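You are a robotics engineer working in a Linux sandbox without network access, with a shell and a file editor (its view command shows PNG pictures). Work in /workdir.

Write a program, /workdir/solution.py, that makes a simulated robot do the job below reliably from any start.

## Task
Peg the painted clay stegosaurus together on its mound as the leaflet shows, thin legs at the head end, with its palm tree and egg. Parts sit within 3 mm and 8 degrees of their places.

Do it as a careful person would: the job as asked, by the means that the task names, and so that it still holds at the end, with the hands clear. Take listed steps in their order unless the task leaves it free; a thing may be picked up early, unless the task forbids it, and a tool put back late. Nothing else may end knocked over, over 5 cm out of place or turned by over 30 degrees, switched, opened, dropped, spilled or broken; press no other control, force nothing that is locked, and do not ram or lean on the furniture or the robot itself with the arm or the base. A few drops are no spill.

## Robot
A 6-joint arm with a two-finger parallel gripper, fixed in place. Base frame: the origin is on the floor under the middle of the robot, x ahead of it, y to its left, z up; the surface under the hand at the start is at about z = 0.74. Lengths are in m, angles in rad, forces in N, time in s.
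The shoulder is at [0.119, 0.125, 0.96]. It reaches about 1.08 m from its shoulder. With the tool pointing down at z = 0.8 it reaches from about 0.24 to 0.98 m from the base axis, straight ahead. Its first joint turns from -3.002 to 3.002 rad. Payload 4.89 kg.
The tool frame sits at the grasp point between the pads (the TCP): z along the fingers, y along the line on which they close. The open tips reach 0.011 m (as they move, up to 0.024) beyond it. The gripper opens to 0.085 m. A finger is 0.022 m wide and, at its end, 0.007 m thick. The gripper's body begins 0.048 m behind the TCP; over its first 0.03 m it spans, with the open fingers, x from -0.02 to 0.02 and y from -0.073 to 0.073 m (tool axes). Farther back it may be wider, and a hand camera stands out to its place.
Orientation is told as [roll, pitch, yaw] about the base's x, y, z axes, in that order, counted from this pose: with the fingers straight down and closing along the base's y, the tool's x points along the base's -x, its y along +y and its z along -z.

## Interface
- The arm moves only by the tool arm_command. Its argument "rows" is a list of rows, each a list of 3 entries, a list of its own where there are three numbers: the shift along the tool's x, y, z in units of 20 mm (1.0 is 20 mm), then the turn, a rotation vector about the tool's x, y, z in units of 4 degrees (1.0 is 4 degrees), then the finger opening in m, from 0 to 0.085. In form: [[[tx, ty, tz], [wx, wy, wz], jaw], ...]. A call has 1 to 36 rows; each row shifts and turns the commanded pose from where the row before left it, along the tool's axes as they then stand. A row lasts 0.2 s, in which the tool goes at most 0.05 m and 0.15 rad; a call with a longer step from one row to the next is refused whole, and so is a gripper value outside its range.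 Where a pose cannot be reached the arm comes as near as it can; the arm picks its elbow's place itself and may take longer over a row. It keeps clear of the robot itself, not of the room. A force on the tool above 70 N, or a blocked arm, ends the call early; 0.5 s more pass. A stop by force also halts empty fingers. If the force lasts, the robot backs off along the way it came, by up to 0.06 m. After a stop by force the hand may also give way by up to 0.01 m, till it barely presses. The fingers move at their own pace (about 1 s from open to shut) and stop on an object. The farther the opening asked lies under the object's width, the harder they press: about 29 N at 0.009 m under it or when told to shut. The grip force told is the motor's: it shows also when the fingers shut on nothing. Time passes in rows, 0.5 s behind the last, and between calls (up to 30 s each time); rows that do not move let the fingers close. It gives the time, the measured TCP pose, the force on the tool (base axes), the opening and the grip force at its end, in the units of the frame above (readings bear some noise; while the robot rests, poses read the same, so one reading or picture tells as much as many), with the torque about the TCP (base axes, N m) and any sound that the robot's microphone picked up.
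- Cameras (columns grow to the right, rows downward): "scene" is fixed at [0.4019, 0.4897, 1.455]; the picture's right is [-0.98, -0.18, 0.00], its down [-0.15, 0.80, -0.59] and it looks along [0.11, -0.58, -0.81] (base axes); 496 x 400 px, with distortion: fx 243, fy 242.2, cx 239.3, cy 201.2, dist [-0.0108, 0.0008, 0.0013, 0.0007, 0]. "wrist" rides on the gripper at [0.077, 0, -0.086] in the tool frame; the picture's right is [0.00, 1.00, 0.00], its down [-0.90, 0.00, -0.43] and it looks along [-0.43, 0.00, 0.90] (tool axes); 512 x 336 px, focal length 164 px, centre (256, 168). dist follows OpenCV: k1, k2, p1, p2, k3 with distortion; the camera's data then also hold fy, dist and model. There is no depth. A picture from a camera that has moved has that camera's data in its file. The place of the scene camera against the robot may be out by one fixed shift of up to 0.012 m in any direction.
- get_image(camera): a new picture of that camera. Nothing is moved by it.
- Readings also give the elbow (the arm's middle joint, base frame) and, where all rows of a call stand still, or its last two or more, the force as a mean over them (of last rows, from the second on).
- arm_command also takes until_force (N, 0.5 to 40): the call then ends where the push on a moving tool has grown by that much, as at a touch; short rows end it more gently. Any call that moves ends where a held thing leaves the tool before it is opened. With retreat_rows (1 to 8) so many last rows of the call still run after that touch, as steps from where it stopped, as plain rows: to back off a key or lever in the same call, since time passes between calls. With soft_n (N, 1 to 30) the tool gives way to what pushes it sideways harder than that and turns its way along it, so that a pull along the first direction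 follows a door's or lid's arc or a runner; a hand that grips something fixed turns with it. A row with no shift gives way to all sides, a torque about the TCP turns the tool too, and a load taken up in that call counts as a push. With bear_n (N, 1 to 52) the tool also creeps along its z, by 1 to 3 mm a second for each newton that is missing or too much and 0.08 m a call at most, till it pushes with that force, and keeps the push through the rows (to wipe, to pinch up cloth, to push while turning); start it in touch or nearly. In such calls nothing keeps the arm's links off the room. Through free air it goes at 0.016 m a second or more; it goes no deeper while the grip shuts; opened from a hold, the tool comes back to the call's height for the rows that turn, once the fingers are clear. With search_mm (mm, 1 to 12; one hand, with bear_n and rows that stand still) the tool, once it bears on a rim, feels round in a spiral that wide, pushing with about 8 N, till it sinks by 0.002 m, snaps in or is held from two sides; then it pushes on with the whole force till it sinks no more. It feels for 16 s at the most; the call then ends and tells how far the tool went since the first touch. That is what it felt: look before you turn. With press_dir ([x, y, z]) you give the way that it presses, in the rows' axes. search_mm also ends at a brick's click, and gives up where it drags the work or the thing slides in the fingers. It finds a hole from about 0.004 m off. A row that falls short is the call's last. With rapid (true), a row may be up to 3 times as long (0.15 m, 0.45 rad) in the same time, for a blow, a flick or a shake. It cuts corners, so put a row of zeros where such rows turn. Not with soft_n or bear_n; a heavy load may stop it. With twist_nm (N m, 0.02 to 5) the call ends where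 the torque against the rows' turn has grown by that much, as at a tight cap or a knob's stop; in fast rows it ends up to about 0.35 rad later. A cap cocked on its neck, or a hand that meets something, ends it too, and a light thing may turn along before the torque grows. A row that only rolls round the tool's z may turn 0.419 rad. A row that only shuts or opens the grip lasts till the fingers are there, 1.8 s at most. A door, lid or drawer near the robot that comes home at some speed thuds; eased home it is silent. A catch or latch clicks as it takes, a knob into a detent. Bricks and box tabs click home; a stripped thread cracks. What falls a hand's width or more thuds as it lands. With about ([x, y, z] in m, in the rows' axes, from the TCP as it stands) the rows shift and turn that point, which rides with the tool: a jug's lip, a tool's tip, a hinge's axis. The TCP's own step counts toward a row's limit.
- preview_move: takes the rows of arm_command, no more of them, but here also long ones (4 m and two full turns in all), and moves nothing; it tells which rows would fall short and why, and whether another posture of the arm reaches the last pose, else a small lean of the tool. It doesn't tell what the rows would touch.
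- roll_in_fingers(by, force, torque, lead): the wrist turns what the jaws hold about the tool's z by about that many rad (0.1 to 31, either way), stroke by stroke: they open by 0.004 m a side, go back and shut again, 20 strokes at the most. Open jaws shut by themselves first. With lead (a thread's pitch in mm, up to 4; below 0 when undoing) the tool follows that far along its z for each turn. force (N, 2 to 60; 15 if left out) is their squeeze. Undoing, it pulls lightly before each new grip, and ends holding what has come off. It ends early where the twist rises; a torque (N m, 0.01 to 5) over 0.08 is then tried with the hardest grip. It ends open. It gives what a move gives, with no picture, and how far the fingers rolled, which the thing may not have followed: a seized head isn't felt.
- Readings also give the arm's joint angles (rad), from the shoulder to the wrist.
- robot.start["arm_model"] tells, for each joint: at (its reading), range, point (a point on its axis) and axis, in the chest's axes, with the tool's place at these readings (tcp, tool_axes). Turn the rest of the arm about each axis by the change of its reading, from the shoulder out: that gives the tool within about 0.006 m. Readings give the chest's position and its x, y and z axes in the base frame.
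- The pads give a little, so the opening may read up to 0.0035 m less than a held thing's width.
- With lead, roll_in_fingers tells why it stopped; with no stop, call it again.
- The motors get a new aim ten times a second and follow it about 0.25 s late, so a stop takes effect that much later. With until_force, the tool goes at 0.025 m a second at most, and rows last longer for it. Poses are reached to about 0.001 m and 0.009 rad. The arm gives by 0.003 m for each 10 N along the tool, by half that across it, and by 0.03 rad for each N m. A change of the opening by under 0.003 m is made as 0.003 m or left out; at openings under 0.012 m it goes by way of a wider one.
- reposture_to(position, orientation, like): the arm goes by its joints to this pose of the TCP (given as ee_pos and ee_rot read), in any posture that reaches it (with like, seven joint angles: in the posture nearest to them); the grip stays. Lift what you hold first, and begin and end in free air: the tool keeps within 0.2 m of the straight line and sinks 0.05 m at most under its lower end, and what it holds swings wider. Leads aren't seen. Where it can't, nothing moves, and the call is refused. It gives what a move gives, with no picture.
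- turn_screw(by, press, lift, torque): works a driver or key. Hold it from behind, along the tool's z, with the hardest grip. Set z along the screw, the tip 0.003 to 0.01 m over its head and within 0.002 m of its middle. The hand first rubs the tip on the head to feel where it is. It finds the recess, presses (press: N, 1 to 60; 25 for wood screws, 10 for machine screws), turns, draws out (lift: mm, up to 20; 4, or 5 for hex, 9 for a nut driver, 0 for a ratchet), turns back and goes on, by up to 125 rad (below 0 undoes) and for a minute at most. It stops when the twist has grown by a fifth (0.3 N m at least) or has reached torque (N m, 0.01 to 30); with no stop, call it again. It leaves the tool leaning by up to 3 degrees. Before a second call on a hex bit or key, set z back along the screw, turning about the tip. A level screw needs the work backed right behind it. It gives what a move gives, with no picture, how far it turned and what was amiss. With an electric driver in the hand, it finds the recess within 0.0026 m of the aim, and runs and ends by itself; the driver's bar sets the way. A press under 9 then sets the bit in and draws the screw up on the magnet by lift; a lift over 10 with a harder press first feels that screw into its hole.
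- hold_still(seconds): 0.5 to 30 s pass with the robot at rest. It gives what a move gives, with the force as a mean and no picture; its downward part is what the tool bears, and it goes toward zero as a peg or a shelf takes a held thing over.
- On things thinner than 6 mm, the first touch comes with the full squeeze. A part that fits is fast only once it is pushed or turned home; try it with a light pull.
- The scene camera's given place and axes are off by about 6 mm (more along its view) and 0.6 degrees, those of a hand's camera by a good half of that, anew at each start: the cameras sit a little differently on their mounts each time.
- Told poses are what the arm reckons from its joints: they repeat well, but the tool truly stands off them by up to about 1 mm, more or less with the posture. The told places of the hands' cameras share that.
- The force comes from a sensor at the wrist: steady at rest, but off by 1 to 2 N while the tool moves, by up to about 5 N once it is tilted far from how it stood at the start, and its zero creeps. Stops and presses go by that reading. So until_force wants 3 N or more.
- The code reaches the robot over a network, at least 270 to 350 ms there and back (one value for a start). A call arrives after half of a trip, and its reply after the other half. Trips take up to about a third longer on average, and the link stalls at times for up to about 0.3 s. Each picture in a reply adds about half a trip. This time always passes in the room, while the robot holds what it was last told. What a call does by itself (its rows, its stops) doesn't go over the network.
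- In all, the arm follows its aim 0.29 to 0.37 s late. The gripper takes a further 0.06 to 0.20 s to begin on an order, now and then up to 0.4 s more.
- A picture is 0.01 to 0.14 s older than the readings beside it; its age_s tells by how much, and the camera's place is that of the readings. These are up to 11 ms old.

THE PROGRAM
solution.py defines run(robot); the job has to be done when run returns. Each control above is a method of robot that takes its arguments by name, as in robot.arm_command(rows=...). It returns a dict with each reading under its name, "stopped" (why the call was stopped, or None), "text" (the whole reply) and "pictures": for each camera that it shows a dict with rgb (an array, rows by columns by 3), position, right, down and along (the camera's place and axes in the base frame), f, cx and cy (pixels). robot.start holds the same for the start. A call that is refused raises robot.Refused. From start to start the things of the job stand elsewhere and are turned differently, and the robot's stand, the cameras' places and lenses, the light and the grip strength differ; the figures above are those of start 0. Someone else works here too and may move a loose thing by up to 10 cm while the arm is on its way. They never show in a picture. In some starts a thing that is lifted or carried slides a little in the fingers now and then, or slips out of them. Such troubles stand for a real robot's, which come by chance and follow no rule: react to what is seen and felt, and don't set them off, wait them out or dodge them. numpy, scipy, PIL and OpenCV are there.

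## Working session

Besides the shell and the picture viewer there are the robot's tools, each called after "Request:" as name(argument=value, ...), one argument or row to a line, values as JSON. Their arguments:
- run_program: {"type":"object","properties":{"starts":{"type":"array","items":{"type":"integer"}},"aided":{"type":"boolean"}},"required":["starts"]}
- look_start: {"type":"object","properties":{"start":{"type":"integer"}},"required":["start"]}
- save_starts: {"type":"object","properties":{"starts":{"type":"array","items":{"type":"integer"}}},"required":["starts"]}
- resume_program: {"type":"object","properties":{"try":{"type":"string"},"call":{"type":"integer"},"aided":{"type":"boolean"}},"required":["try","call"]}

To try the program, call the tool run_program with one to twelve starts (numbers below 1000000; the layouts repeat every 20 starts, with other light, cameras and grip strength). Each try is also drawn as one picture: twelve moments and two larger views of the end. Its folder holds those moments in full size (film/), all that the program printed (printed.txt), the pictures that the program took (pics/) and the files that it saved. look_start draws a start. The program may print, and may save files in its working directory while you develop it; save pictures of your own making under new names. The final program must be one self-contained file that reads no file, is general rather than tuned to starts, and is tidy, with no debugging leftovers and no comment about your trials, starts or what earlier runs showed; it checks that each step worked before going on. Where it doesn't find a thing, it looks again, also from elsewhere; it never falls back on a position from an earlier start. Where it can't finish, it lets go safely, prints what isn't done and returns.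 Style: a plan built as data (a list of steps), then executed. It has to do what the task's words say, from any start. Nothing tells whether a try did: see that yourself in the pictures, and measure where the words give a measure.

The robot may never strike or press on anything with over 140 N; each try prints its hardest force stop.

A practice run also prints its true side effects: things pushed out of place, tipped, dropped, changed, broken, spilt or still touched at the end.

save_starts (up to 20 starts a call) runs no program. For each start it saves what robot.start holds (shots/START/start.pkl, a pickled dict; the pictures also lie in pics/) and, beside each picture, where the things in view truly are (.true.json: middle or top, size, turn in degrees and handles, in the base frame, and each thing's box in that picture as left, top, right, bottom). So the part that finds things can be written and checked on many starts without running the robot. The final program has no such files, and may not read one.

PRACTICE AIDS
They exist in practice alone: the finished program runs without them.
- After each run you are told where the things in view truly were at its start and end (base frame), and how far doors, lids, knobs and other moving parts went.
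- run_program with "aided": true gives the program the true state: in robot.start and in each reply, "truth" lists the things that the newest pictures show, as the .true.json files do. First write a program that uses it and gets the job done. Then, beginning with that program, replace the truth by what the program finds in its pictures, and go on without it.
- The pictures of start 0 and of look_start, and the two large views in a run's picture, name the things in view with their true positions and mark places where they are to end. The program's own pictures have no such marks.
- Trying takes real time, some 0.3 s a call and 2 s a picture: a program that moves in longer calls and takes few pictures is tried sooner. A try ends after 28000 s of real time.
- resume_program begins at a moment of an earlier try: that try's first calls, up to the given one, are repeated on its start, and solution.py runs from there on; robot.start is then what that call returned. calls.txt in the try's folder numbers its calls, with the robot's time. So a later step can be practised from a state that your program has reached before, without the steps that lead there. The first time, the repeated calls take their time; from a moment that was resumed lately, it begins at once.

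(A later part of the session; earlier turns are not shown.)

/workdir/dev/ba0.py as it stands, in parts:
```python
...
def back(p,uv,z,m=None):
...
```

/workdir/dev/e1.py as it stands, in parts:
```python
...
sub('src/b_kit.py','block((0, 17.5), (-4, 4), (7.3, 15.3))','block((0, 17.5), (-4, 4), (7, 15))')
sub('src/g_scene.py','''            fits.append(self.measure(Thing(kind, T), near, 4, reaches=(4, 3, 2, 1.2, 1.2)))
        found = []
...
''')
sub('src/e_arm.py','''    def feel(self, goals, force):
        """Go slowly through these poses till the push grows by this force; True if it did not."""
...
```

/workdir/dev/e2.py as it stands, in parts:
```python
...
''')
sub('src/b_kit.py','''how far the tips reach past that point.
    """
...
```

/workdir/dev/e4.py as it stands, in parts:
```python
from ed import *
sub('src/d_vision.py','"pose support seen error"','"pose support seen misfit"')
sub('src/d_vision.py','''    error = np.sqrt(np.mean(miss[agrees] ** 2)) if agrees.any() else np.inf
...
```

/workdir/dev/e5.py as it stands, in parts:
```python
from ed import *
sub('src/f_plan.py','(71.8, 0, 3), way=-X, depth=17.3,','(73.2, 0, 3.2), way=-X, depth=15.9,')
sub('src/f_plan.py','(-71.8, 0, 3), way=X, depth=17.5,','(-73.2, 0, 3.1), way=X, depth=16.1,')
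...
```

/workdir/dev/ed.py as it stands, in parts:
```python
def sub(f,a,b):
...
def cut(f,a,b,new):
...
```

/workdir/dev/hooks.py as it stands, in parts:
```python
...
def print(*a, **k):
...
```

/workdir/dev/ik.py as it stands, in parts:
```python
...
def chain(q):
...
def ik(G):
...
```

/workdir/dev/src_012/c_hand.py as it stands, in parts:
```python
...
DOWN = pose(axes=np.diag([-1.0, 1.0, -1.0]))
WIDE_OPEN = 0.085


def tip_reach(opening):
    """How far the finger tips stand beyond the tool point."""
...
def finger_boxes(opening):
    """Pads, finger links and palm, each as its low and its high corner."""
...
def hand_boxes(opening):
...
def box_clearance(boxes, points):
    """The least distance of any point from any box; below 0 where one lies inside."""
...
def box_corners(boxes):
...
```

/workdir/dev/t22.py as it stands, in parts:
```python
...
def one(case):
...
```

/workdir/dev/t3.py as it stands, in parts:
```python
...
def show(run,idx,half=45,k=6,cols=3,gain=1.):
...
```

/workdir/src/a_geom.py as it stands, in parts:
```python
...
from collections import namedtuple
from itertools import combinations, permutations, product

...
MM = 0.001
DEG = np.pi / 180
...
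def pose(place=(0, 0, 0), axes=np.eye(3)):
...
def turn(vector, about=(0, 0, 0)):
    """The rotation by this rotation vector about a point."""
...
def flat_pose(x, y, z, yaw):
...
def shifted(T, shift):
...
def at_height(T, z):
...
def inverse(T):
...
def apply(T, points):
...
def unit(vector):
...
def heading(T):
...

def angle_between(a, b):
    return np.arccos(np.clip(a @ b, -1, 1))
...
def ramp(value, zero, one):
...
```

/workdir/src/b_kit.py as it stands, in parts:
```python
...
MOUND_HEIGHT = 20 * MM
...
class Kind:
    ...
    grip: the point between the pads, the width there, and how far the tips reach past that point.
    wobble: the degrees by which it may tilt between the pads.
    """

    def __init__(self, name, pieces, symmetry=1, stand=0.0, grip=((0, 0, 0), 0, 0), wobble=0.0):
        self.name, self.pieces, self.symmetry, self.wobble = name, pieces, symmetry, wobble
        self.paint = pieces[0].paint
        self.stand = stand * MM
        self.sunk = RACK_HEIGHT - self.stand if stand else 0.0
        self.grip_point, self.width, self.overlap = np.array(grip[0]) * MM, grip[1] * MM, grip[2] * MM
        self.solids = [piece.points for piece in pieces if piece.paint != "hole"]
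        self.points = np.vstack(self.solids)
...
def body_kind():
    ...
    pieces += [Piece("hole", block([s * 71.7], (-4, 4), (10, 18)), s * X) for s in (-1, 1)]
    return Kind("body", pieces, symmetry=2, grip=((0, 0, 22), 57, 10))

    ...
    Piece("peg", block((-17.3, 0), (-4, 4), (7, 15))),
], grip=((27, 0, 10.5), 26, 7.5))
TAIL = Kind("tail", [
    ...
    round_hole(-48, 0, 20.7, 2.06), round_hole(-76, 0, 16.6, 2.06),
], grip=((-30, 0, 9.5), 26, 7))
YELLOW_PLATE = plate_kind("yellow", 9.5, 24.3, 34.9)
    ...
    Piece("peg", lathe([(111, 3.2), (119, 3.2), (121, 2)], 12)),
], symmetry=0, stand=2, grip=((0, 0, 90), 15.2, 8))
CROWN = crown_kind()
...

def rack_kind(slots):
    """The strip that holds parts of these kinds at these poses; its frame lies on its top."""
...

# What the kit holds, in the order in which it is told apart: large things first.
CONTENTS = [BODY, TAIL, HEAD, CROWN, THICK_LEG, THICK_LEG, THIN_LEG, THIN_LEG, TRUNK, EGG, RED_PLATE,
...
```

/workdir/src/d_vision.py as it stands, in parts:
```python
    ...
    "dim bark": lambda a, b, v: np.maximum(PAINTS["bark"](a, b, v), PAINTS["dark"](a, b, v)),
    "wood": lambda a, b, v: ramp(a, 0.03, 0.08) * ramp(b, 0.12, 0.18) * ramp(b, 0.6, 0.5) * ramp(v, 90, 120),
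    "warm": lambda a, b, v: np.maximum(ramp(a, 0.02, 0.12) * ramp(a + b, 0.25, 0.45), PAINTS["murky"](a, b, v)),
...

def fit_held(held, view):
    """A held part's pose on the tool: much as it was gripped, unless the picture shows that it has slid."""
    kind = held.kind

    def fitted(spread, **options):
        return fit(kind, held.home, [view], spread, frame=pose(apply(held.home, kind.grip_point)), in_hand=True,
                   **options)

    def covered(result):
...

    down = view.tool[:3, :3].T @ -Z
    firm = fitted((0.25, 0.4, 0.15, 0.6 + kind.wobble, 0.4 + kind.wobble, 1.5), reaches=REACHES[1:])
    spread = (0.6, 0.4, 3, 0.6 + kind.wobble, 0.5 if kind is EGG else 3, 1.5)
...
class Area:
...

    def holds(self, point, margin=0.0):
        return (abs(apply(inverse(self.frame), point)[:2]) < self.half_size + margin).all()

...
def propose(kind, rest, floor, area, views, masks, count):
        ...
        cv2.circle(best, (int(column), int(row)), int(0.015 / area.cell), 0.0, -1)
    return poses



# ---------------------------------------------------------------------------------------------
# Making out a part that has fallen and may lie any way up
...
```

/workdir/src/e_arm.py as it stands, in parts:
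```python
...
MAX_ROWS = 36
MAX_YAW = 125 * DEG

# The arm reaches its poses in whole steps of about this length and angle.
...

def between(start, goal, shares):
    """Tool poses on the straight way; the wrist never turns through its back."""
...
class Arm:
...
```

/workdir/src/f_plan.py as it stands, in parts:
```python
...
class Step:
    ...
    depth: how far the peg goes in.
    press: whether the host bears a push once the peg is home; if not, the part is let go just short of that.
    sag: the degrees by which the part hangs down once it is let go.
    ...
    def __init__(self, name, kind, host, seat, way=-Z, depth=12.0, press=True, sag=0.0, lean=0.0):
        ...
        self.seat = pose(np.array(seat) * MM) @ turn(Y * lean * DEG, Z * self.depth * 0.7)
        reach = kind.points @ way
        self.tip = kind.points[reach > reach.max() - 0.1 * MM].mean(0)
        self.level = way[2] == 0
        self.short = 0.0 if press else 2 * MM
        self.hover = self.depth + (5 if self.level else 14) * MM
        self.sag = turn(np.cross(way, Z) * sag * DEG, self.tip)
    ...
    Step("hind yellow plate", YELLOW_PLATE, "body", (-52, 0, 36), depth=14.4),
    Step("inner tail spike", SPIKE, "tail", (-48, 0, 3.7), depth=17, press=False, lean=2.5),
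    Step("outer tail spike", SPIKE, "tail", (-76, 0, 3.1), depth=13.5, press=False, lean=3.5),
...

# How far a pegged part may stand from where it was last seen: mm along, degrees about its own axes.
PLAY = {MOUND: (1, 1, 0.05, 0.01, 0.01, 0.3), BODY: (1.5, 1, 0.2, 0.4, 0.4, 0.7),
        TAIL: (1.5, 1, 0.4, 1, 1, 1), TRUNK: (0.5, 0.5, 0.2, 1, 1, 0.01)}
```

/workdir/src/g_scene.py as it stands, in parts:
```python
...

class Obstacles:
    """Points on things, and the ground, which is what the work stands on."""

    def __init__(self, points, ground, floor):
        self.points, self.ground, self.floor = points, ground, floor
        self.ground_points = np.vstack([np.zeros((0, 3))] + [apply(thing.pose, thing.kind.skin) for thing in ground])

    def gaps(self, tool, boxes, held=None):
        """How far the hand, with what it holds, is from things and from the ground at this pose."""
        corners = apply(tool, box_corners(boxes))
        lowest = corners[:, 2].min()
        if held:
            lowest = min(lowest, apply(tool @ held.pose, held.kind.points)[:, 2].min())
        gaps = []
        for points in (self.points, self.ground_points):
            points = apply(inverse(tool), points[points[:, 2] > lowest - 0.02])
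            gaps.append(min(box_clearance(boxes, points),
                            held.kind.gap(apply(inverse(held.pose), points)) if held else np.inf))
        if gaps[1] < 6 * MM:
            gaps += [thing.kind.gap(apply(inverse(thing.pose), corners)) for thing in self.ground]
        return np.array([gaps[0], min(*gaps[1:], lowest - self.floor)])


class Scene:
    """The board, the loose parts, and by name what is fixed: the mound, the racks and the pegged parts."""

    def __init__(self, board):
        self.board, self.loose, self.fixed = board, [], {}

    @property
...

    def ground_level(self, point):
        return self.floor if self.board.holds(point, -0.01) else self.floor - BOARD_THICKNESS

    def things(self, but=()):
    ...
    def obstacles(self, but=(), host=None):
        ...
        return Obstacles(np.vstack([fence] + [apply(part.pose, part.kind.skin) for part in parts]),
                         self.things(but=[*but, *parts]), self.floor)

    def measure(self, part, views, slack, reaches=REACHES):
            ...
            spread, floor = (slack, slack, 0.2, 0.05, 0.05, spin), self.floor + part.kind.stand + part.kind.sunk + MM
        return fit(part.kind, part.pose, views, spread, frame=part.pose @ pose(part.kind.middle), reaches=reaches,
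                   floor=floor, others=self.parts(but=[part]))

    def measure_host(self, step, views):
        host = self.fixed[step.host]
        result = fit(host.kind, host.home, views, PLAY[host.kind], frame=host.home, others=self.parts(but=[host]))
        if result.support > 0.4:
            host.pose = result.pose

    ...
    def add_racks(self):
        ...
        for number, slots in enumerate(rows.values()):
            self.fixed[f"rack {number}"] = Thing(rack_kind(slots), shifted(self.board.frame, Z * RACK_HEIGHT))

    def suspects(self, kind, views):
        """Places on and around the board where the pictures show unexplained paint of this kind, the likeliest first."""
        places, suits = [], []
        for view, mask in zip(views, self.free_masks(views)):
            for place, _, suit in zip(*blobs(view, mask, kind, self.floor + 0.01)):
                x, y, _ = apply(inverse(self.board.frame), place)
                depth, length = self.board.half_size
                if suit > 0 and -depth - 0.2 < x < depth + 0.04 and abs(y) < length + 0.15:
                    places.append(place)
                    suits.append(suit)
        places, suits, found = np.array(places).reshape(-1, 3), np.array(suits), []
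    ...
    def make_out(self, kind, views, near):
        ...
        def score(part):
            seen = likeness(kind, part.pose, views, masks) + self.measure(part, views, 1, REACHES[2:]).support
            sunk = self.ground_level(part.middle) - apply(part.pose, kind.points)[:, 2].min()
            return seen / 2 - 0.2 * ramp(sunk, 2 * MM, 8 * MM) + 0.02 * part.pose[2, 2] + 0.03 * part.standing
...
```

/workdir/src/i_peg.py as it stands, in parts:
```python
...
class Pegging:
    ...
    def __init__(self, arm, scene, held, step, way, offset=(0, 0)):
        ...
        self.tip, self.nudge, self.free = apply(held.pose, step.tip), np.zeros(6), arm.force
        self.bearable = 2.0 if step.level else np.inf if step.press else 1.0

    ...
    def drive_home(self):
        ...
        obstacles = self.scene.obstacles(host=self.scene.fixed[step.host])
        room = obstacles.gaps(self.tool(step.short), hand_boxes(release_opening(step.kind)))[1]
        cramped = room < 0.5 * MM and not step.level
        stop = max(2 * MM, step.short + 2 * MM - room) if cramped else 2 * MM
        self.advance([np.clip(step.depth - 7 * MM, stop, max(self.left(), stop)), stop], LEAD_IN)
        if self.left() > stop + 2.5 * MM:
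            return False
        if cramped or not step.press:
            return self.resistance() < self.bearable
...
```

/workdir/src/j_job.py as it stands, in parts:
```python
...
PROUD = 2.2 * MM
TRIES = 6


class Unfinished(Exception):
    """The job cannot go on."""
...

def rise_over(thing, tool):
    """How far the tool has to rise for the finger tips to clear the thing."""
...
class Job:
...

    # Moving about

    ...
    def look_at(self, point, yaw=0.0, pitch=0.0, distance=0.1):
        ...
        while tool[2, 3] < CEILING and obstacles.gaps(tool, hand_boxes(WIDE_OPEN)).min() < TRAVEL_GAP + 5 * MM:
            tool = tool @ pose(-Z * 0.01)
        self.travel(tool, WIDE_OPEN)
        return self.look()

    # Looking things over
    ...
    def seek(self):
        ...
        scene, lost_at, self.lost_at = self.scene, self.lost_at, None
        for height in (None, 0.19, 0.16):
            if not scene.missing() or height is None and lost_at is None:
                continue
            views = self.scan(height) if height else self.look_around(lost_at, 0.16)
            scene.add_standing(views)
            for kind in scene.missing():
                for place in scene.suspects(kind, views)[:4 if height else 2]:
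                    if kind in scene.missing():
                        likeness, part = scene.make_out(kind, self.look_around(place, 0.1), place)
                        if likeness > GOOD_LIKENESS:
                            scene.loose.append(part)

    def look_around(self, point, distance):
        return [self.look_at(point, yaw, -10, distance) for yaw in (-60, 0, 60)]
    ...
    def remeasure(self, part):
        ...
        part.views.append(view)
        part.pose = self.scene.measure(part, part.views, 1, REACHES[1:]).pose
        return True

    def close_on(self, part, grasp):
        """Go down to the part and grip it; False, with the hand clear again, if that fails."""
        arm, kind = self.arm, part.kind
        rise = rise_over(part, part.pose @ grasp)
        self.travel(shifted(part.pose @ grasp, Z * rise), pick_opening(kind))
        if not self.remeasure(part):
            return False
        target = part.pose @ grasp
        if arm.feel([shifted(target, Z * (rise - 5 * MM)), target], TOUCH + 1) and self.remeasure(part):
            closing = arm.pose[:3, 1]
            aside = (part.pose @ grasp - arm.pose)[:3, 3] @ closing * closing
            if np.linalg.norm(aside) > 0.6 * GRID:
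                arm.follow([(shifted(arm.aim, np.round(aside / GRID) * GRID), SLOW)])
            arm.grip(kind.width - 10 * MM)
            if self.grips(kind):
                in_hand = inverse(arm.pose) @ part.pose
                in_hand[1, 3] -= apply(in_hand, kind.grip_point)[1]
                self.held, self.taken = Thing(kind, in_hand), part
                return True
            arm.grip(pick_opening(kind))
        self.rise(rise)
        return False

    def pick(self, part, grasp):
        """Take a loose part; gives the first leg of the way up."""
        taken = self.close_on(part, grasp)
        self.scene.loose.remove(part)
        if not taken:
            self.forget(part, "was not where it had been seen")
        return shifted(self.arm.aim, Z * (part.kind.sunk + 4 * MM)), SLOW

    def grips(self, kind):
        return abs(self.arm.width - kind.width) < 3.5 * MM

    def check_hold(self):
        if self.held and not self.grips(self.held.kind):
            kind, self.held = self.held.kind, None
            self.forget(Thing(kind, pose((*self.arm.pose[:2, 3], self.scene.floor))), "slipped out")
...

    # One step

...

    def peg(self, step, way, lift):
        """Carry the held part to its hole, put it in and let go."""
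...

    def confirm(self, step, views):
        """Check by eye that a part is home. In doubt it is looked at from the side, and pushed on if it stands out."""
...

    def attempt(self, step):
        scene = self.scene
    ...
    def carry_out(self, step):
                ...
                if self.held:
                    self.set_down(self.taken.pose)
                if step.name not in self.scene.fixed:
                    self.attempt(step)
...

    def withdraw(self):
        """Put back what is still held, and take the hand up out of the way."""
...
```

```bash
cd /workdir/dev
cp -r ../src src_015; python - <<'P'
from ed import *
# ---- kit
sub('src/b_kit.py','''    wobble: the degrees by which it may tilt between the pads.
    """

    def __init__(self, name, pieces, symmetry=1, stand=0.0, grip=((0, 0, 0), 0, 0), wobble=0.0):
        self.name, self.pieces, self.symmetry, self.wobble = name, pieces, symmetry, wobble
''','''    wobble: the degrees by which it may tilt between the pads.
    play: how far it may stand from where it was fixed, in mm along and degrees about its own axes.
    rolls: whether it is long and round about x, so that it may lie on its side or back.
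    """

    def __init__(self, name, pieces, symmetry=1, stand=0.0, grip=((0, 0, 0), 0, 0), wobble=0.0,
                 play=(1, 1, 0.05, 0.01, 0.01, 0.3), rolls=False):
        self.name, self.pieces, self.symmetry = name, pieces, symmetry
        self.wobble, self.play, self.rolls = wobble, play, rolls
''')
sub('src/b_kit.py','''grip=((0, 0, 22), 57, 10))''','''grip=((0, 0, 22), 57, 10), play=(1.5, 1, 0.2, 0.4, 0.4, 0.7), rolls=True)''')
sub('src/b_kit.py','''], grip=((27, 0, 10.5), 26, 7.5))''','''], grip=((27, 0, 10.5), 26, 7.5), rolls=True)
HEAD_EYES = np.array([[46.5, 11, 17], [46.5, -11, 17]]) * MM''')
sub('src/b_kit.py','''], grip=((-30, 0, 9.5), 26, 7))''','''], grip=((-30, 0, 9.5), 26, 7), play=(1.5, 1, 0.4, 1, 1, 1), rolls=True)''')
sub('src/b_kit.py','''grip=((0, 0, 90), 15.2, 8))''','''grip=((0, 0, 90), 15.2, 8), play=(0.5, 0.5, 0.2, 1, 1, 0.01))''')
cut('src/b_kit.py','def rack_kind(slots):','# What the kit holds','''def rack_hole(kind):
    """The radius in mm of the hole in which a part stands in its rack; 0 for a slot."""
    return 0 if kind.symmetry else {SPIKE: 2.3, EGG: 9}.get(kind, 3.2)


def rack_kind(slots):
    """The strip that holds parts of these kinds at these poses; its frame lies on its top."""
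    places = np.array([T[:2, 3] for _, T in slots]) / MM
    pieces = [Piece(None, block(*zip(places.min(0) - 19, places.max(0) + 19), (-RACK_HEIGHT / MM, 0)))]
    for (kind, T), (x, y) in zip(slots, places):
        if rack_hole(kind):
            pieces.append(round_hole(x, y, 0, rack_hole(kind)))
        else:
            pieces.append(Piece("hole", apply(at_height(T, 0), block((-6.5, 6.5), (-3.4, 3.4), [0])), Z))
    return Kind("rack", pieces)


''')
# ---- hand
s=open('/workdir/src/c_hand.py').read().rstrip('\n')+'''


def lowest(T, points):
    return apply(T, points)[:, 2].min()


def way_out(tool):
    """The steepest direction in which the open pads slide off a part."""
    closing = tool[:3, 1]
    return unit(Z - closing * closing[2])


def wrist_joints(tool):
    """The middles of the wrist's three housings, from the hand back to the forearm."""
    last = tool[:3, 3] - 0.242 * tool[:3, 2]
    x, y, _ = last - ARM_BASE
    bearing = np.arctan2(y, x) - np.arcsin(0.134 / np.hypot(x, y))
    left = np.array([-np.sin(bearing), np.cos(bearing), 0])
    middle = last + 0.1 * unit(np.cross(left, tool[:3, 2]))
    return np.array([last, middle, middle - 0.134 * left])
'''
s=s.replace('WIDE_OPEN = 0.085\n','WIDE_OPEN = 0.085\nARM_BASE, HOUSING_RADIUS = np.array([0.06, 0, 0.96]), 0.06\n')
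open('/workdir/src/c_hand.py','w').write(s)
# ---- arm
sub('src/e_arm.py','MAX_YAW = 125 * DEG\n','MAX_YAW, MAX_LEAN, MAX_STRETCH = 125 * DEG, 61 * DEG, 0.785\n')
sub('src/e_arm.py','''def between(start''','''def reachable(tool):
    """Whether the arm takes up this pose with some room left in its joints."""
    yaw, lean = yaw_and_lean(tool)
    if abs(yaw) > MAX_YAW or np.linalg.norm(lean) > MAX_LEAN:
        return False
    last, middle, forearm = wrist_joints(tool)
    return np.linalg.norm(forearm - ARM_BASE) < MAX_STRETCH and unit(middle - last) @ tool[:3, 0] > -0.96


def between(start''')
# ---- vision
sub('src/d_vision.py','''    "wood": lambda''','''    "white": lambda a, b, v: ramp(a, -0.12, -0.06) * ramp(a + b, 0.28, 0.2) * ramp(v, 90, 130),
    "wood": lambda''')
s=open('/workdir/src/d_vision.py').read().replace('    return poses\n\n\n\n','    return poses\n\n\n').rstrip('\n')+'''


def eyes_missed(T, views):
    """The share of a head's eyes that face the camera at this pose and yet do not show."""
    eyes, normals = apply(T, HEAD_EYES), ((HEAD_EYES - HEAD.grip_point) * (0, 1, 1)) @ T[:3, :3].T
    misses = []
    for view, (eye, normal) in product(views, zip(eyes, normals)):
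        if unit(normal) @ unit(view.eye[:3, 3] - eye) > 0.3:
            white = cv2.dilate(view.paint("white"), np.ones((5, 5)))
            misses.append(1 - sample(white, view.project(eye)[None, None])[0, 0])
    return np.mean(misses) if misses else 0.3


def settled(kind, T, levels):
    """A lying part's pose, set down on the nearest of these levels and spun so that its width lies level."""
    if not kind.rolls and kind is not CROWN and abs(T[2, 2]) < 0.7:
        period = np.pi / 2 if kind.symmetry else np.pi
        spin = (np.arctan2(T[2, 1], T[2, 0]) + period / 2) % period - period / 2
        T = T @ turn(Z * spin) if kind.symmetry == 0 or abs(spin) < 12 * DEG else T
    drop = min(levels - lowest(T, kind.points), key=abs)
    return shifted(T, Z * drop) if abs(drop) < 3 * MM else T
'''
open('/workdir/src/d_vision.py','w').write(s)
# ---- plan
cut('src/f_plan.py','''    press: whether''','''        reach = kind''','''    short: how far from its seat the part is let go, where the host bears no push; with 0 it is pushed home.
    sag: the degrees by which the part hangs down once it is let go.
    lean: the degrees by which it is set toward the head, to stand upright on a host that sags.
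    """

    def __init__(self, name, kind, host, seat, yaw=0.0, way=-Z, depth=12.0, short=0.0, sag=0.0, lean=0.0):
        self.name, self.kind, self.host, self.way = name, kind, host, way
        self.depth, self.short = depth * MM, short * MM
        self.seat = flat_pose(*np.array(seat) * MM, yaw) @ turn(Y * lean * DEG, Z * self.depth * 0.7)
''')
sub('src/f_plan.py','''        self.short = 0.0 if press else 2 * MM
''','')
sub('src/f_plan.py','press=False','short=2')
cut('src/f_plan.py','\n# How far a pegged part may stand',None,'')
# ---- pegging
sub('src/i_peg.py','2.0 if step.level else np.inf if step.press else 1.0','2.0 if step.level else 1.0 if 0 < step.short < 3 * MM else np.inf')
sub('src/i_peg.py','release_opening(step.kind)','release_opening(self.way.grasp)')
sub('src/i_peg.py','''        stop = max(2 * MM, step.short + 2 * MM - room) if cramped else 2 * MM
''','''        stop = max(2 * MM, step.short + (2 * MM - room if cramped else 0))
''')
sub('src/i_peg.py','if cramped or not step.press:','if cramped or step.short:')
# ---- scene
cut('src/g_scene.py','class Obstacles:','class Scene:','''class Obstacles:
    """Points on things, and the ground: the table, the board, and what the work stands on."""

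    def __init__(self, points, ground, level):
        self.points, self.ground, self.level = points, ground, level
        self.ground_points = np.vstack([np.zeros((0, 3))] + [apply(thing.pose, thing.kind.skin) for thing in ground])

    def gaps(self, tool, boxes, held=None):
        """How far the hand, with the wrist and what it holds, is from things and from the ground at this pose."""
        corners, joints = apply(tool, box_corners(boxes)), wrist_joints(tool)
        feet = np.vstack([corners, joints - Z * HOUSING_RADIUS]
                         + ([apply(tool @ held.pose, held.kind.points)] if held else []))
        gaps = []
        for points in (self.points, self.ground_points):
            points = points[points[:, 2] > feet[:, 2].min() - 0.02]
            high = points[points[:, 2] > joints[:, 2].min() - HOUSING_RADIUS - 0.02]
            points = apply(inverse(tool), points)
            gaps.append(min(box_clearance(boxes, points),
                            np.linalg.norm(high[:, None] - joints, axis=2).min(initial=1) - HOUSING_RADIUS,
                            held.kind.gap(apply(inverse(held.pose), points)) if held else np.inf))
        if gaps[1] < 6 * MM:
            gaps += [thing.kind.gap(apply(inverse(thing.pose), corners)) for thing in self.ground]
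        return np.array([gaps[0], min(*gaps[1:], (feet[:, 2] - self.level(feet)).min())])


''')
sub('src/g_scene.py','''        self.board, self.loose, self.fixed = board, [], {}
''','''        self.board, self.loose, self.fixed, self.slots = board, [], {}, []
''')
sub('src/g_scene.py','''    def ground_level(self, point):
        return self.floor if self.board.holds(point, -0.01) else self.floor - BOARD_THICKNESS
''','''    def ground_level(self, points, margin=0.008):
        """The height of the board under points that lie over it, or within the margin; else that of the table."""
        return np.where(self.board.holds(points, margin), self.floor, self.floor - BOARD_THICKNESS)
''')
sub('src/d_vision.py','''    def holds(self, point, margin=0.0):
        return (abs(apply(inverse(self.frame), point)[:2]) < self.half_size + margin).all()''','''    def holds(self, points, margin):
        return (abs(apply(inverse(self.frame), points)[..., :2]) < self.half_size + margin).all(-1)''')
sub('src/g_scene.py','self.things(but=[*but, *parts]), self.floor)','self.things(but=[*but, *parts]), self.ground_level)')
sub('src/g_scene.py','''        return fit(part.kind, part.pose, views, spread, frame=part.pose @ pose(part.kind.middle), reaches=reaches,
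                   floor=floor, others=self.parts(but=[part]))
''','''        return fit(part.kind, part.pose, views, spread, frame=part.pose @ pose(part.kind.middle), reaches=reaches,
                   floor=floor, others=self.parts(but=[part]))

    def settle(self, part):
        if not part.standing:
            levels = self.floor + np.array([-BOARD_THICKNESS, 0, RACK_HEIGHT, MOUND_HEIGHT])
            part.pose = settled(part.kind, part.pose, levels)
''')
sub('src/g_scene.py','PLAY[host.kind]','host.kind.play')
sub('src/g_scene.py','''            self.fixed[f"rack {number}"] = Thing(rack_kind(slots), shifted(self.board.frame, Z * RACK_HEIGHT))
''','''            self.fixed[f"rack {number}"] = Thing(rack_kind(slots), shifted(self.board.frame, Z * RACK_HEIGHT))
            self.slots += [(f"rack {number}", kind, T) for kind, T in slots]

    def free_slots(self, part):
        """Steps that stand a part in a free hole of a rack, the nearest first."""
        kind, depth = part.kind, part.kind.sunk / MM
        steps = [Step(kind.name, kind, rack, (*T[:2, 3] / MM, -depth), heading(T), depth=depth, short=depth / 2.4)
                 for rack, owner, T in self.slots if rack_hole(owner) == rack_hole(kind)]
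        steps = [step for step in steps if all(np.linalg.norm((other.middle - self.seat(step)[:3, 3])[:2]) > 0.015
                                               for other in self.parts(but=[part]))]
        return sorted(steps, key=lambda step: np.linalg.norm(self.seat(step)[:3, 3] - part.middle))
''')
sub('src/g_scene.py','''        """Places on and around the board where the pictures show unexplained paint of this kind, the likeliest first."""''','''        """Places on and around the board that show unexplained paint of this kind, the likeliest first."""''')
cut('src/g_scene.py','''            sunk = self.ground_level(part.middle)''',None,'''            sunk = self.ground_level(part.middle, -0.01) - lowest(part.pose, kind.points)
            return seen / 2 - 0.2 * ramp(sunk, 2 * MM, 8 * MM) + 0.02 * part.pose[2, 2] + 0.03 * part.standing

        best, part = max(((score(part), part) for part in parts), key=lambda item: item[0])
        if kind.rolls:
            part = self.with_true_roll(part, views)
        self.settle(part)
        return best, part

    def with_true_roll(self, part, views):
        """A long round part looks much the same on its back, so every turn about its length is tried."""
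        kind = part.kind
        guesses = [part.pose @ turn(X * roll * DEG, kind.grip_point) for roll in range(0, 360, 15)]
        fits = [fit(kind, T, views, (3, 3, 3, 5, 6, 3), frame=T @ pose(kind.grip_point), others=self.parts())
                for T in guesses]
        T = min(fits, key=lambda one: one.misfit + (0.3 * eyes_missed(one.pose, views) if kind is HEAD else 0)).pose
        if abs(roll_of(T)) > 18 * DEG or abs(T[2, 0]) > 4 * DEG or abs(T[2, 3] - self.floor) > 3.5 * MM:
            return Thing(kind, T, views)
        part = Thing(kind, flat_pose(*T[:2, 3], self.floor, heading(T)), views, standing=True)
        part.pose = self.measure(part, views, 3).pose
        return part
''')
sub('src/a_geom.py','''def angle_between''','''def roll_of(T):
    return np.arctan2(T[2, 1], T[2, 2])


def angle_between''')
P
cat > ../src/h_ways.py <<'P'
# ---------------------------------------------------------------------------------------------
# Choosing how to hold a part
# ---------------------------------------------------------------------------------------------

# The tool's pose on a part, the part's point between the pads, and its width there.
Grasp = namedtuple("Grasp", "pose point width")

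# A way to do a step: the grasp, the part's turn on its seat, and its skew on entering.
Way = namedtuple("Way", "grasp spin skew")


def pick_opening(grasp):
    return min(grasp.width + 15 * MM, WIDE_OPEN)


def release_opening(grasp):
    return max(grasp.width + 8 * MM, 16 * MM)


def crowding(gaps):
    """What it costs to have the hand this near to things and to the ground."""
    if gaps.min() < 0.5 * MM:
        return np.inf
    return np.maximum(np.array([5.5, 2.5]) - gaps / MM, 0) @ (0.7, 1.5)


def upright_grasps(kind):
    """Grasps of a standing part, each with a cost: upright and central ones are cheapest.

    The camera has to look at a peg that sticks out sideways.
    """
    yaws = np.arange(0, 360, {0: 15, 8: 45}.get(kind.symmetry, 180)) * DEG
    pegs = [piece.points.mean(0) for piece in kind.pieces if piece.paint == "peg"]
    for yaw, pitch, slide, higher in product(yaws, (0, -8, 8, -16, 16, -24, 24), (0, -3, 3), (0, 1.5)):
        tool = (tool_pose(kind.grip_point + Z * higher * MM, yaw, pitch * DEG)
                @ pose((slide * MM, 0, kind.overlap - tip_reach(kind.width))))
        if not kind.rolls or all((peg - kind.grip_point) @ tool[:3, 0] > 0 for peg in pegs):
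            yield abs(pitch) / 8 + abs(slide) / 3 + higher / 2, Grasp(tool, kind.grip_point, kind.width)


def entry(scene, step, way, left):
    """The part's pose on its way in, with this much left to go."""
    skew = way.skew * ramp(left, step.depth - 7 * MM, step.depth - 2 * MM)
    return scene.seat(step) @ pose(-step.way * left) @ turn(Z * skew, step.tip) @ turn(Z * way.spin)


def choose_skew(scene, step):
    """The least skew with which a part passes its neighbours on a level way in."""
    if not step.level:
        return 0.0
    points = scene.obstacles(host=scene.fixed[step.host]).points

    def gap(skew):
        poses = [entry(scene, step, Way(None, 0.0, skew), left) for left in np.linspace(0, step.hover, 10)]
        return min(min(step.kind.gap(apply(inverse(T), points)) for T in poses), 3 * MM)

    return max(np.array([0, 3, -3, 6, -6, 8, -8]) * DEG, key=gap)


def choose_way(scene, step, part, grasps, spins=None):
    """The cheapest grasp that leaves the hand room both where the part is and where it goes; None if none does."""
    kind, seat = step.kind, scene.seat(step)
    obstacles = scene.obstacles(but=[part], host=scene.fixed[step.host])
    if spins is None:
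        count = kind.symmetry or (4 if part.standing else 12)
        spins = np.arange(count) * 2 * np.pi / count + (0 if kind.symmetry else heading(inverse(seat) @ part.pose))
    options = []
    for (cost, grasp), spin in product(grasps, spins):
        there, here = seat @ pose(-step.way * step.short) @ turn(Z * spin) @ grasp.pose, part.pose @ grasp.pose
        (yaw, lean), (first_yaw, _) = yaw_and_lean(there), yaw_and_lean(here)
        if max(abs(yaw), abs(first_yaw)) < MAX_YAW and np.linalg.norm(lean) < MAX_LEAN:
            cost += (3 if part.standing else 0.3) * abs(yaw - first_yaw) + 0.3 * abs(yaw) + 0.01 * yaw
            cost += 0.8 * abs(np.sin(2 * (yaw - heading(seat)))) + 8 * ramp(np.linalg.norm(lean), 0.5, 1.1) ** 2
            options.append((cost, grasp, spin, here, there))
    least, best = np.inf, None
    for cost, grasp, spin, here, there in sorted(options, key=lambda option: option[0]):
        if cost > least:
            break
        if reachable(here) and reachable(there):
            total = cost + crowding(obstacles.gaps(there, hand_boxes(release_opening(grasp))))
            if total < least:
                total += crowding(obstacles.gaps(here, hand_boxes(pick_opening(grasp))))
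            if total < least:
                least, best = total, Way(grasp, spin, 0.0)
    return best


# ---------------------------------------------------------------------------------------------
# Choosing how to set a fallen part upright
# ---------------------------------------------------------------------------------------------

# How far a lying part's grip point may lie inside the pads, in mm from their tips and from their lower sides.
INSETS = [(6, 11), (4, 11), (4, 7), (4, 4), (2.7, 11), (2.7, 2.7), (2, 11), (2, 2), (1.5, 1.5)]


def holds(kind):
    """Where the fingers can close on a part: a cost, the point between them, their line and the width."""
    axis = X if kind.rolls else Z
    angles = np.arange(0, 360, 15 if kind.rolls else {0: 15, 2: 90, 8: 45}[kind.symmetry]) * DEG
    for along, angle in product((0, -0.3, 0.3) if kind.radius > 0.035 else [0], angles):
        ring = kind.skin[abs((kind.skin - kind.grip_point) @ axis - along * kind.radius) < 4.5 * MM]
        closing = apply(turn(axis * angle), Y)
        reach = ring @ closing
        near, far = ring[reach < reach.min() + 0.5 * MM].mean(0), ring[reach > reach.max() - 0.5 * MM].mean(0)
        askew = abs((far - near) @ np.cross(axis, closing)) if kind.rolls else 0.0
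        if askew < 9 * MM:
            yield 3 * abs(along) + askew / (4 * MM), (near + far) / 2, closing, np.ptp(reach)


def low_grasps(scene, part):
    """Grasps of a part that lies any way up, as deep as the ground lets the fingers go, each with a cost."""
    obstacles = scene.obstacles(but=[part])
    pitches = range(-20, 21, 10) if part.kind.rolls else range(-60, 61, 5)
    for (cost, point, closing, width), pitch in product(holds(part.kind), pitches):
        across = part.pose[:3, :3] @ closing
        if abs(across[2]) > 0.55:
            continue
        down = -unit(Z - across * across[2])
        aimed = pose(apply(part.pose, point), np.c_[np.cross(across, down), across, down]) @ turn(Y * pitch * DEG)
        boxes = np.concatenate([hand_boxes(pick_opening(Grasp(None, point, width))), finger_boxes(width)])
        for tip, side in INSETS if reachable(aimed) else []:
            tool = aimed @ pose((np.sign(aimed[2, 0]) * (11 - side) * MM, 0, tip * MM - tip_reach(width)))
            if (side == 11 or abs(pitch) > 15) and obstacles.gaps(tool, boxes).min() > 0.8 * MM:
                yield (cost + (pitch / 30) ** 2 + 8 * across[2] ** 2 + 6 / tip + 2 / side,
                       Grasp(inverse(part.pose) @ tool, point, width))
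                break


def free_places(scene, part):
    """Places on the board with much room around them, the best first."""
    points = np.vstack([apply(thing.pose, thing.kind.skin[::4]) for thing in scene.things(but=[part])])
    places = scene.board.points[10::20, 10::20].reshape(-1, 3)
    to_edge = (scene.board.half_size - abs(apply(inverse(scene.board.frame), places)[:, :2])).min(1)
    room = np.minimum(np.linalg.norm(places[:, None, :2] - points[:, :2], axis=2).min(1), to_edge + 0.01)
    merit = np.minimum(room, part.kind.radius + 0.04) - 0.03 * np.linalg.norm(places - ARM_BASE, axis=1)
    return [places[index] for index in np.argsort(-merit)[:12] if room[index] > 0.6 * part.kind.radius]


def rests(scene, part, grasps, yaw):
    """Grasps, each with a pose on the board at which to leave the part as upright as the hand allows.

    A part that stands only in a hole is laid flat. yaw: the heading that is wanted.
    """
    kind, options = part.kind, []
    for (cost, grasp), angle in product(grasps, np.arange(-175, 181, 5) * DEG):
        T = turn((X if kind.rolls else grasp.pose[:3, 1]) * angle)
        if (T @ grasp.pose)[2, 2] < -np.cos(MAX_LEAN):
            foot = lowest(T, kind.points)
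            fall = max(foot - lowest(T @ grasp.pose, box_corners(hand_boxes(release_opening(grasp)))) + MM, 0)
            tilt = abs(abs(angle) - (np.pi / 2 if kind.stand else 0))
            T = shifted(T, -apply(T, kind.middle) * (1, 1, 0) + Z * (fall - foot))
            options.append((cost + tilt / (4 * DEG) + fall / (3 * MM), grasp, T))
    obstacles, places = scene.obstacles(but=[part]), free_places(scene, part)
    for _, grasp, T in sorted(options, key=lambda option: option[0])[:30]:
        for turned, place in product((0, 45, -45, 90, -90, 180), places):
            rest = flat_pose(*place, yaw + turned * DEG) @ T
            over = shifted(rest @ grasp.pose, Z * 8 * MM)
            held = Thing(kind, inverse(grasp.pose))
            if reachable(over) and obstacles.gaps(over, hand_boxes(release_opening(grasp)), held).min() > 7 * MM:
                yield grasp, rest


def choose_stroke(scene, part):
    """Where the shut fingers begin and end a stroke that rolls a head or tail toward its belly; None without room."""
    kind, roll = part.kind, roll_of(part.pose)
    middle, radius = apply(part.pose, kind.grip_point), kind.width / 2
    if kind not in (HEAD, TAIL) or abs(roll) < 40 * DEG or abs(middle[2] - radius - scene.floor) > 6 * MM:
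        return None
    obstacles = scene.obstacles(but=[part])
    angle = abs(roll) if abs(roll) < 125 * DEG else abs(roll) - 90 * DEG
    for sign in (-np.sign(roll), np.sign(roll))[:2 if abs(roll) > 160 * DEG else 1]:
        way = sign * unit(np.cross(part.pose[:3, 0], Z))
        yaw = (np.arctan2(way[1], way[0]) + np.pi / 2) % np.pi - np.pi / 2
        start = tool_pose(middle - way * 7 * MM + Z * (radius + tip_reach(0)), yaw)
        end = shifted(start, way * 2 * radius * angle)
        rolled = [shifted(part.pose, way * share * (radius * abs(roll) + 5 * MM) + Z * 5 * MM) for share in (0.5, 1)]
        if all(reachable(tool) and scene.board.holds(apply(T, kind.middle), -0.02)
               and obstacles.gaps(tool, hand_boxes(0), Thing(kind, inverse(tool) @ T)).min() > 2 * MM
               for tool, T in zip((start, end), rolled)):
            return start, end
    return None
P
python - <<'P'
from ed import *
cut('src/j_job.py','TRIES = 6','class Unfinished','TRIES, JAMS = 12, 3\n\n\n')
cut('src/j_job.py','def rise_over','    # Moving about','''def clear_of(thing, tool, opening):
    """The tool's pose once the finger tips have slid off the thing."""
    out = way_out(tool)
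    tips = (apply(tool, box_corners(finger_boxes(opening))) @ out).min()
    return shifted(tool, out * ((apply(thing.pose, thing.kind.points) @ out).max() - tips + TRAVEL_GAP))


class Job:
    """Carries out the plan.

    held: the part in the hand, with its pose on the tool. grasp: how it is held. taken: that part as it stood before.
    lost_at: where a part was last known that has to be found again. jams: how often a peg would not go in.
    """

    def __init__(self, robot):
        self.arm = Arm(robot)
        self.scene = self.held = self.grasp = self.taken = self.lost_at = None
        self.jams = 0

''')
sub('src/j_job.py','''            tool = tool @ pose(-Z * 0.01)
''','''            tool = tool @ pose(-Z * 0.01)
        while np.linalg.norm(wrist_joints(tool)[2] - ARM_BASE) > MAX_STRETCH:
            tool = shifted(tool, unit(ARM_BASE - at_height(tool, ARM_BASE[2])[:3, 3]) * 0.01)
''')
cut('src/j_job.py','''        for height in (None, 0.19, 0.16):''','    def look_around','''        for height in (None, 0.19, 0.16):
            if not scene.missing() or height is None and lost_at is None:
                continue
            views = self.scan(height) if height else self.look_around(lost_at, 0.12)
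            for kind in scene.missing():
                for place in scene.suspects(kind, views)[:4 if height else 2]:
                    if kind in scene.missing():
                        near = not height and np.linalg.norm((place - lost_at)[:2]) < 0.035
                        score, part = scene.make_out(kind, views if near else self.look_around(place, 0.1), place)
                        if score > GOOD_LIKENESS:
                            scene.loose.append(part)

''')
cut('src/j_job.py','''        part.pose = self.scene.measure(part, part.views, 1, REACHES[1:]).pose''','    # One step','''        part.pose = self.scene.measure(part, part.views, 1, REACHES[1:]).pose
        self.scene.settle(part)
        return True

    def go_down(self, part, grasp):
        """Bring the open fingers round a part; False if they met something, or the part has gone."""
        arm, target = self.arm, part.pose @ grasp.pose
        out, above = way_out(target), clear_of(part, target, grasp.width)
        if part.standing:
            return arm.feel([shifted(above, -out * 5 * MM), target], TOUCH + 1) and self.remeasure(part)
        if not arm.feel([shifted(above, -out * 5 * MM), shifted(target, out * 4 * MM)], TOUCH + 1):
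            return False
        if arm.feel([shifted(target, -out * 2 * MM)], TOUCH, MM):
            return arm.follow([(target, SLOW)])
        tips = [lowest(arm.pose, box_corners(finger_boxes(width))) for width in (arm.width, grasp.width)]
        return arm.follow([(shifted(arm.aim, out * (max(tips[0] - tips[1], 0) + 1.3 * MM)), SLOW)])

    def close_on(self, part, grasp):
        """Go down to the part and grip it; False, with the hand clear again, if that fails."""
        arm = self.arm
        self.travel(clear_of(part, part.pose @ grasp.pose, grasp.width), pick_opening(grasp))
        if not self.remeasure(part):
            return False
        if self.go_down(part, grasp):
            closing = arm.pose[:3, 1]
            aside = (part.pose @ grasp.pose - arm.pose)[:3, 3] @ closing * closing
            if np.linalg.norm(aside) > 0.6 * GRID:
                arm.follow([(shifted(arm.aim, np.round(aside / GRID) * GRID), SLOW)])
            self.grasp = grasp
            arm.grip(grasp.width - 10 * MM)
            if self.grips():
                in_hand = inverse(arm.pose) @ part.pose
                in_hand[1, 3] -= apply(in_hand, grasp.point)[1]
                self.held, self.taken = Thing(part.kind, in_hand, standing=part.standing), part
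                return True
            arm.grip(pick_opening(grasp))
        arm.follow([(clear_of(part, arm.aim, grasp.width), 0.012)])
        return False

    def pick(self, part, grasp):
        """Take a loose part; gives the first leg of the way up."""
        taken = self.close_on(part, grasp)
        self.scene.loose.remove(part)
        if not taken:
            self.forget(part, "was not where it had been seen")
        return shifted(self.arm.aim, Z * (part.kind.sunk + 4 * MM)), SLOW

    def grips(self):
        return abs(self.arm.width - self.grasp.width) < (3.5 + 0.04 * self.grasp.width / MM) * MM

    def check_hold(self):
        if self.held and not self.grips():
            kind, self.held = self.held.kind, None
            self.forget(Thing(kind, pose((*self.arm.pose[:2, 3], self.scene.floor))), "slipped out")

    def let_go(self):
        """Open the fingers and slide them off the part, which is given as it was left."""
        arm = self.arm
        part, self.held = Thing(self.held.kind, arm.pose @ self.held.pose), None
        arm.grip(release_opening(self.grasp))
        arm.follow([(clear_of(part, arm.aim, self.grasp.width), 0.012)])
        return part

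    def set_down(self, T, first=()):
        """Lower the held part to this pose till it or the hand touches, and leave it there to be found again."""
        arm, held = self.arm, self.held
        goal = T @ inverse(held.pose)
        self.travel(shifted(goal, Z * (held.kind.sunk + 15 * MM)), first=first)
        hand, opened = (lowest(goal, box_corners(hand_boxes(width))) for width in (arm.width, release_opening(self.grasp)))
        foot = min(hand, lowest(T, held.kind.points))
        goal = shifted(goal, -Z * np.clip(foot - self.scene.floor, 0, 0.02))
        arm.follow([(shifted(goal, Z * 4 * MM), 4 * MM), (shifted(goal, -Z * 4 * MM), MM)], until_force=TOUCH)
        self.rise(max(foot - opened + 2 * MM, 0))
        self.lost_at = self.let_go().middle

    def put_back(self):
        """Leave the held part where it was taken from."""
        scene, taken = self.scene, self.taken
        for slot in scene.free_slots(taken)[:1] if taken.standing and taken.kind.stand else []:
            on_seat = inverse(scene.seat(slot)) @ taken.pose
            if np.linalg.norm(on_seat[:3, 3]) < 5 * MM and self.peg(slot, Way(self.grasp, heading(on_seat), 0.0)):
                self.lost_at = taken.middle
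                return
        self.set_down(taken.pose)

    # A part that has fallen

    def stroke(self, part, start, end):
        """Roll a part along under the tips of the shut fingers."""
        arm = self.arm
        self.travel(shifted(start, Z * 15 * MM), 0.0)
        if not arm.follow([(shifted(start, Z * 6 * MM), 4 * MM), (shifted(start, -Z * 7 * MM), MM)], until_force=TOUCH):
            pressing = shifted(arm.aim, -Z * 1.5 * MM)
            arm.follow([(pressing, MM), (at_height(end, pressing[2, 3]), 2 * MM)], until_force=20)
        self.rise(0.025)
        self.scene.loose.remove(part)
        self.lost_at = part.middle + (end - start)[:3, 3] / 2

    def way_to_rack(self, part):
        """A free hole of a rack and a way to stand a lying part in it; None if there is no room for that."""
        grasps = list(low_grasps(self.scene, part))
        ways = ((slot, choose_way(self.scene, slot, part, grasps)) for slot in self.scene.free_slots(part))
        return next(((slot, way) for slot, way in ways if way), None)

    def set_upright(self, step, part, by_hand):
        """Bring a part nearer to standing free: roll it over, stand it in a rack, or lay it down anew."""
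        scene, kind = self.scene, part.kind
        stroke = None if by_hand else choose_stroke(scene, part)
        if stroke:
            return self.stroke(part, *stroke)
        racking = self.way_to_rack(part) if kind.stand else None
        if racking:
            slot, way = racking
            self.lost_at = scene.seat(slot)[:3, 3] + Z * kind.middle[2]
            return self.peg(slot, way, [self.pick(part, way.grasp)])
        scene.loose.remove(part)
        options = list(islice(rests(scene, part, low_grasps(scene, part), heading(scene.seat(step))), 0, 60, 5))
        useful = (option for option in options if not kind.stand or self.way_to_rack(Thing(kind, option[1])))
        grasp, rest = next(chain(useful, options), (None, None))
        scene.loose.append(part)
        if grasp is None:
            raise Unfinished(f"there is no room for the hand at the {step.name}")
        return self.set_down(rest, [self.pick(part, grasp)])

''')
cut('src/j_job.py','''    def peg(self, step, way, lift):''','''    def confirm(''','''    def peg(self, step, way, first=()):
        """Carry the held part to its hole, put it in and let go; False, with the part still held, if it won't go in."""
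        self.travel(entry(self.scene, step, way, step.hover) @ inverse(self.held.pose), first=first)
        for offset in SEARCH:
            self.check_hold()
            self.sight(step)
            pegging = Pegging(self.arm, self.scene, self.held, step, way, offset)
            if pegging.enter() and pegging.drive_home():
                self.let_go()
                return True
            pegging.back_out()
        return False

    def push_on(self, step):
        """Take hold of a part that stands out of its hole, and drive it home."""
        scene, part = self.scene, self.scene.fixed[step.name]
        way = choose_way(scene, step, part, upright_grasps(part.kind), [heading(inverse(scene.seat(step)) @ part.pose)])
        if way and self.close_on(part, way.grasp):
            del scene.fixed[step.name]
            Pegging(self.arm, scene, self.held, step, way).drive_home()
            scene.fixed[step.name] = part
            self.let_go()

''')
cut('src/j_job.py','''    def attempt(self, step):''','''    def withdraw(''','''    def attempt(self, step, count):
        """Do a step, or else what has to come first: find its part, and set that upright."""
        scene = self.scene
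        if self.held:
            self.put_back()
        if self.lost_at is not None or step.kind not in [part.kind for part in scene.loose]:
            self.seek()
        parts = [part for part in scene.loose if part.kind is step.kind]
        if not parts:
            raise Unfinished(f"the {step.name} was not found")
        part = min(parts, key=lambda part: (part.standing, np.linalg.norm(part.middle - scene.seat(step)[:3, 3])))
        way = choose_way(scene, step, part, upright_grasps(part.kind)) if part.standing else None
        if way is None:
            self.set_upright(step, part, by_hand=count % 4 == 3)
            return
        lift = self.pick(part, way.grasp)
        if not self.peg(step, way._replace(skew=choose_skew(scene, step)), [lift]):
            self.jams += 1
            raise Retry(f"the {step.name} would not go in")
        seat = scene.fixed[step.host].home @ step.seat @ step.sag @ turn(Z * way.spin)
        scene.fixed[step.name] = Thing(step.kind, seat)
        self.confirm(step, [self.look()])

    def carry_out(self, step):
        self.jams = 0
        for count in range(TRIES):
            if step.name in self.scene.fixed or self.jams == JAMS:
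                break
            try:
                self.attempt(step, count)
            except Retry as trouble:
                print(f"{step.name}: {trouble}")
        if step.name not in self.scene.fixed:
            raise Unfinished(f"the {step.name} could not be put in place")

    # The end

    def inspect(self):
        """Look the finished model over from the side; gives the steps whose parts are not home.

        The body hides the legs, but stands at its height only if they are home.
        """
        middle = self.scene.fixed["body"].middle
        views = [self.look_at(middle + shift * self.scene.board.frame[:3, 1], yaw, -35, 0.06)
                 for shift, yaw in [(-0.09, 25), (0, 0), (0.06, -25)]]
        amiss = []
        for step in (step for step in PLAN if step.kind not in (THIN_LEG, THICK_LEG)):
            try:
                if step.host not in self.scene.fixed or not self.confirm(step, views):
                    amiss.append(step)
            except Retry as trouble:
                print(f"{step.name}: {trouble}")
                amiss.append(step)
        return amiss

''')
sub('src/j_job.py','''                self.set_down(self.taken.pose)
            except Retry:''','''                self.put_back()
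            except Retry:''')
sub('src/a_geom.py','from itertools import combinations, permutations, product','from itertools import chain, islice, permutations, product')
cut('src/d_vision.py','''def fit_held(held, view):''','''    def fitted(''','''def fit_held(held, view):
    """A held part's pose on the tool: much as it was gripped, unless the picture shows that it has slid.

    A part that was not standing may have turned as the fingers shut.
    """
    kind = held.kind

''')
sub('src/d_vision.py','''    down = view.tool[:3, :3].T @ -Z
''','''    if not held.standing:
        result = fitted((1.2, 1.2, 1.2, 4, 4, 3 if kind.symmetry else 0.01))
        return result.pose if result.support > 0.4 else held.home
    down = view.tool[:3, :3].T @ -Z
''')
P
grep -n "combinations\|sees\b" ../src/*.py | head -5; bash lib.sh; python -c "import vis"
```

```text
../src/d_vision.py:98:    def sees(self, points, margin=8):
../src/d_vision.py:211:        keep = view.sees(spots) & (spots[:, 2] > floor) & (sample(view.pads, (uv + normal)[None])[0] == 0)
../src/g_scene.py:120:            near = sorted((view for view in views if view.sees(middle[None])[0]),
```

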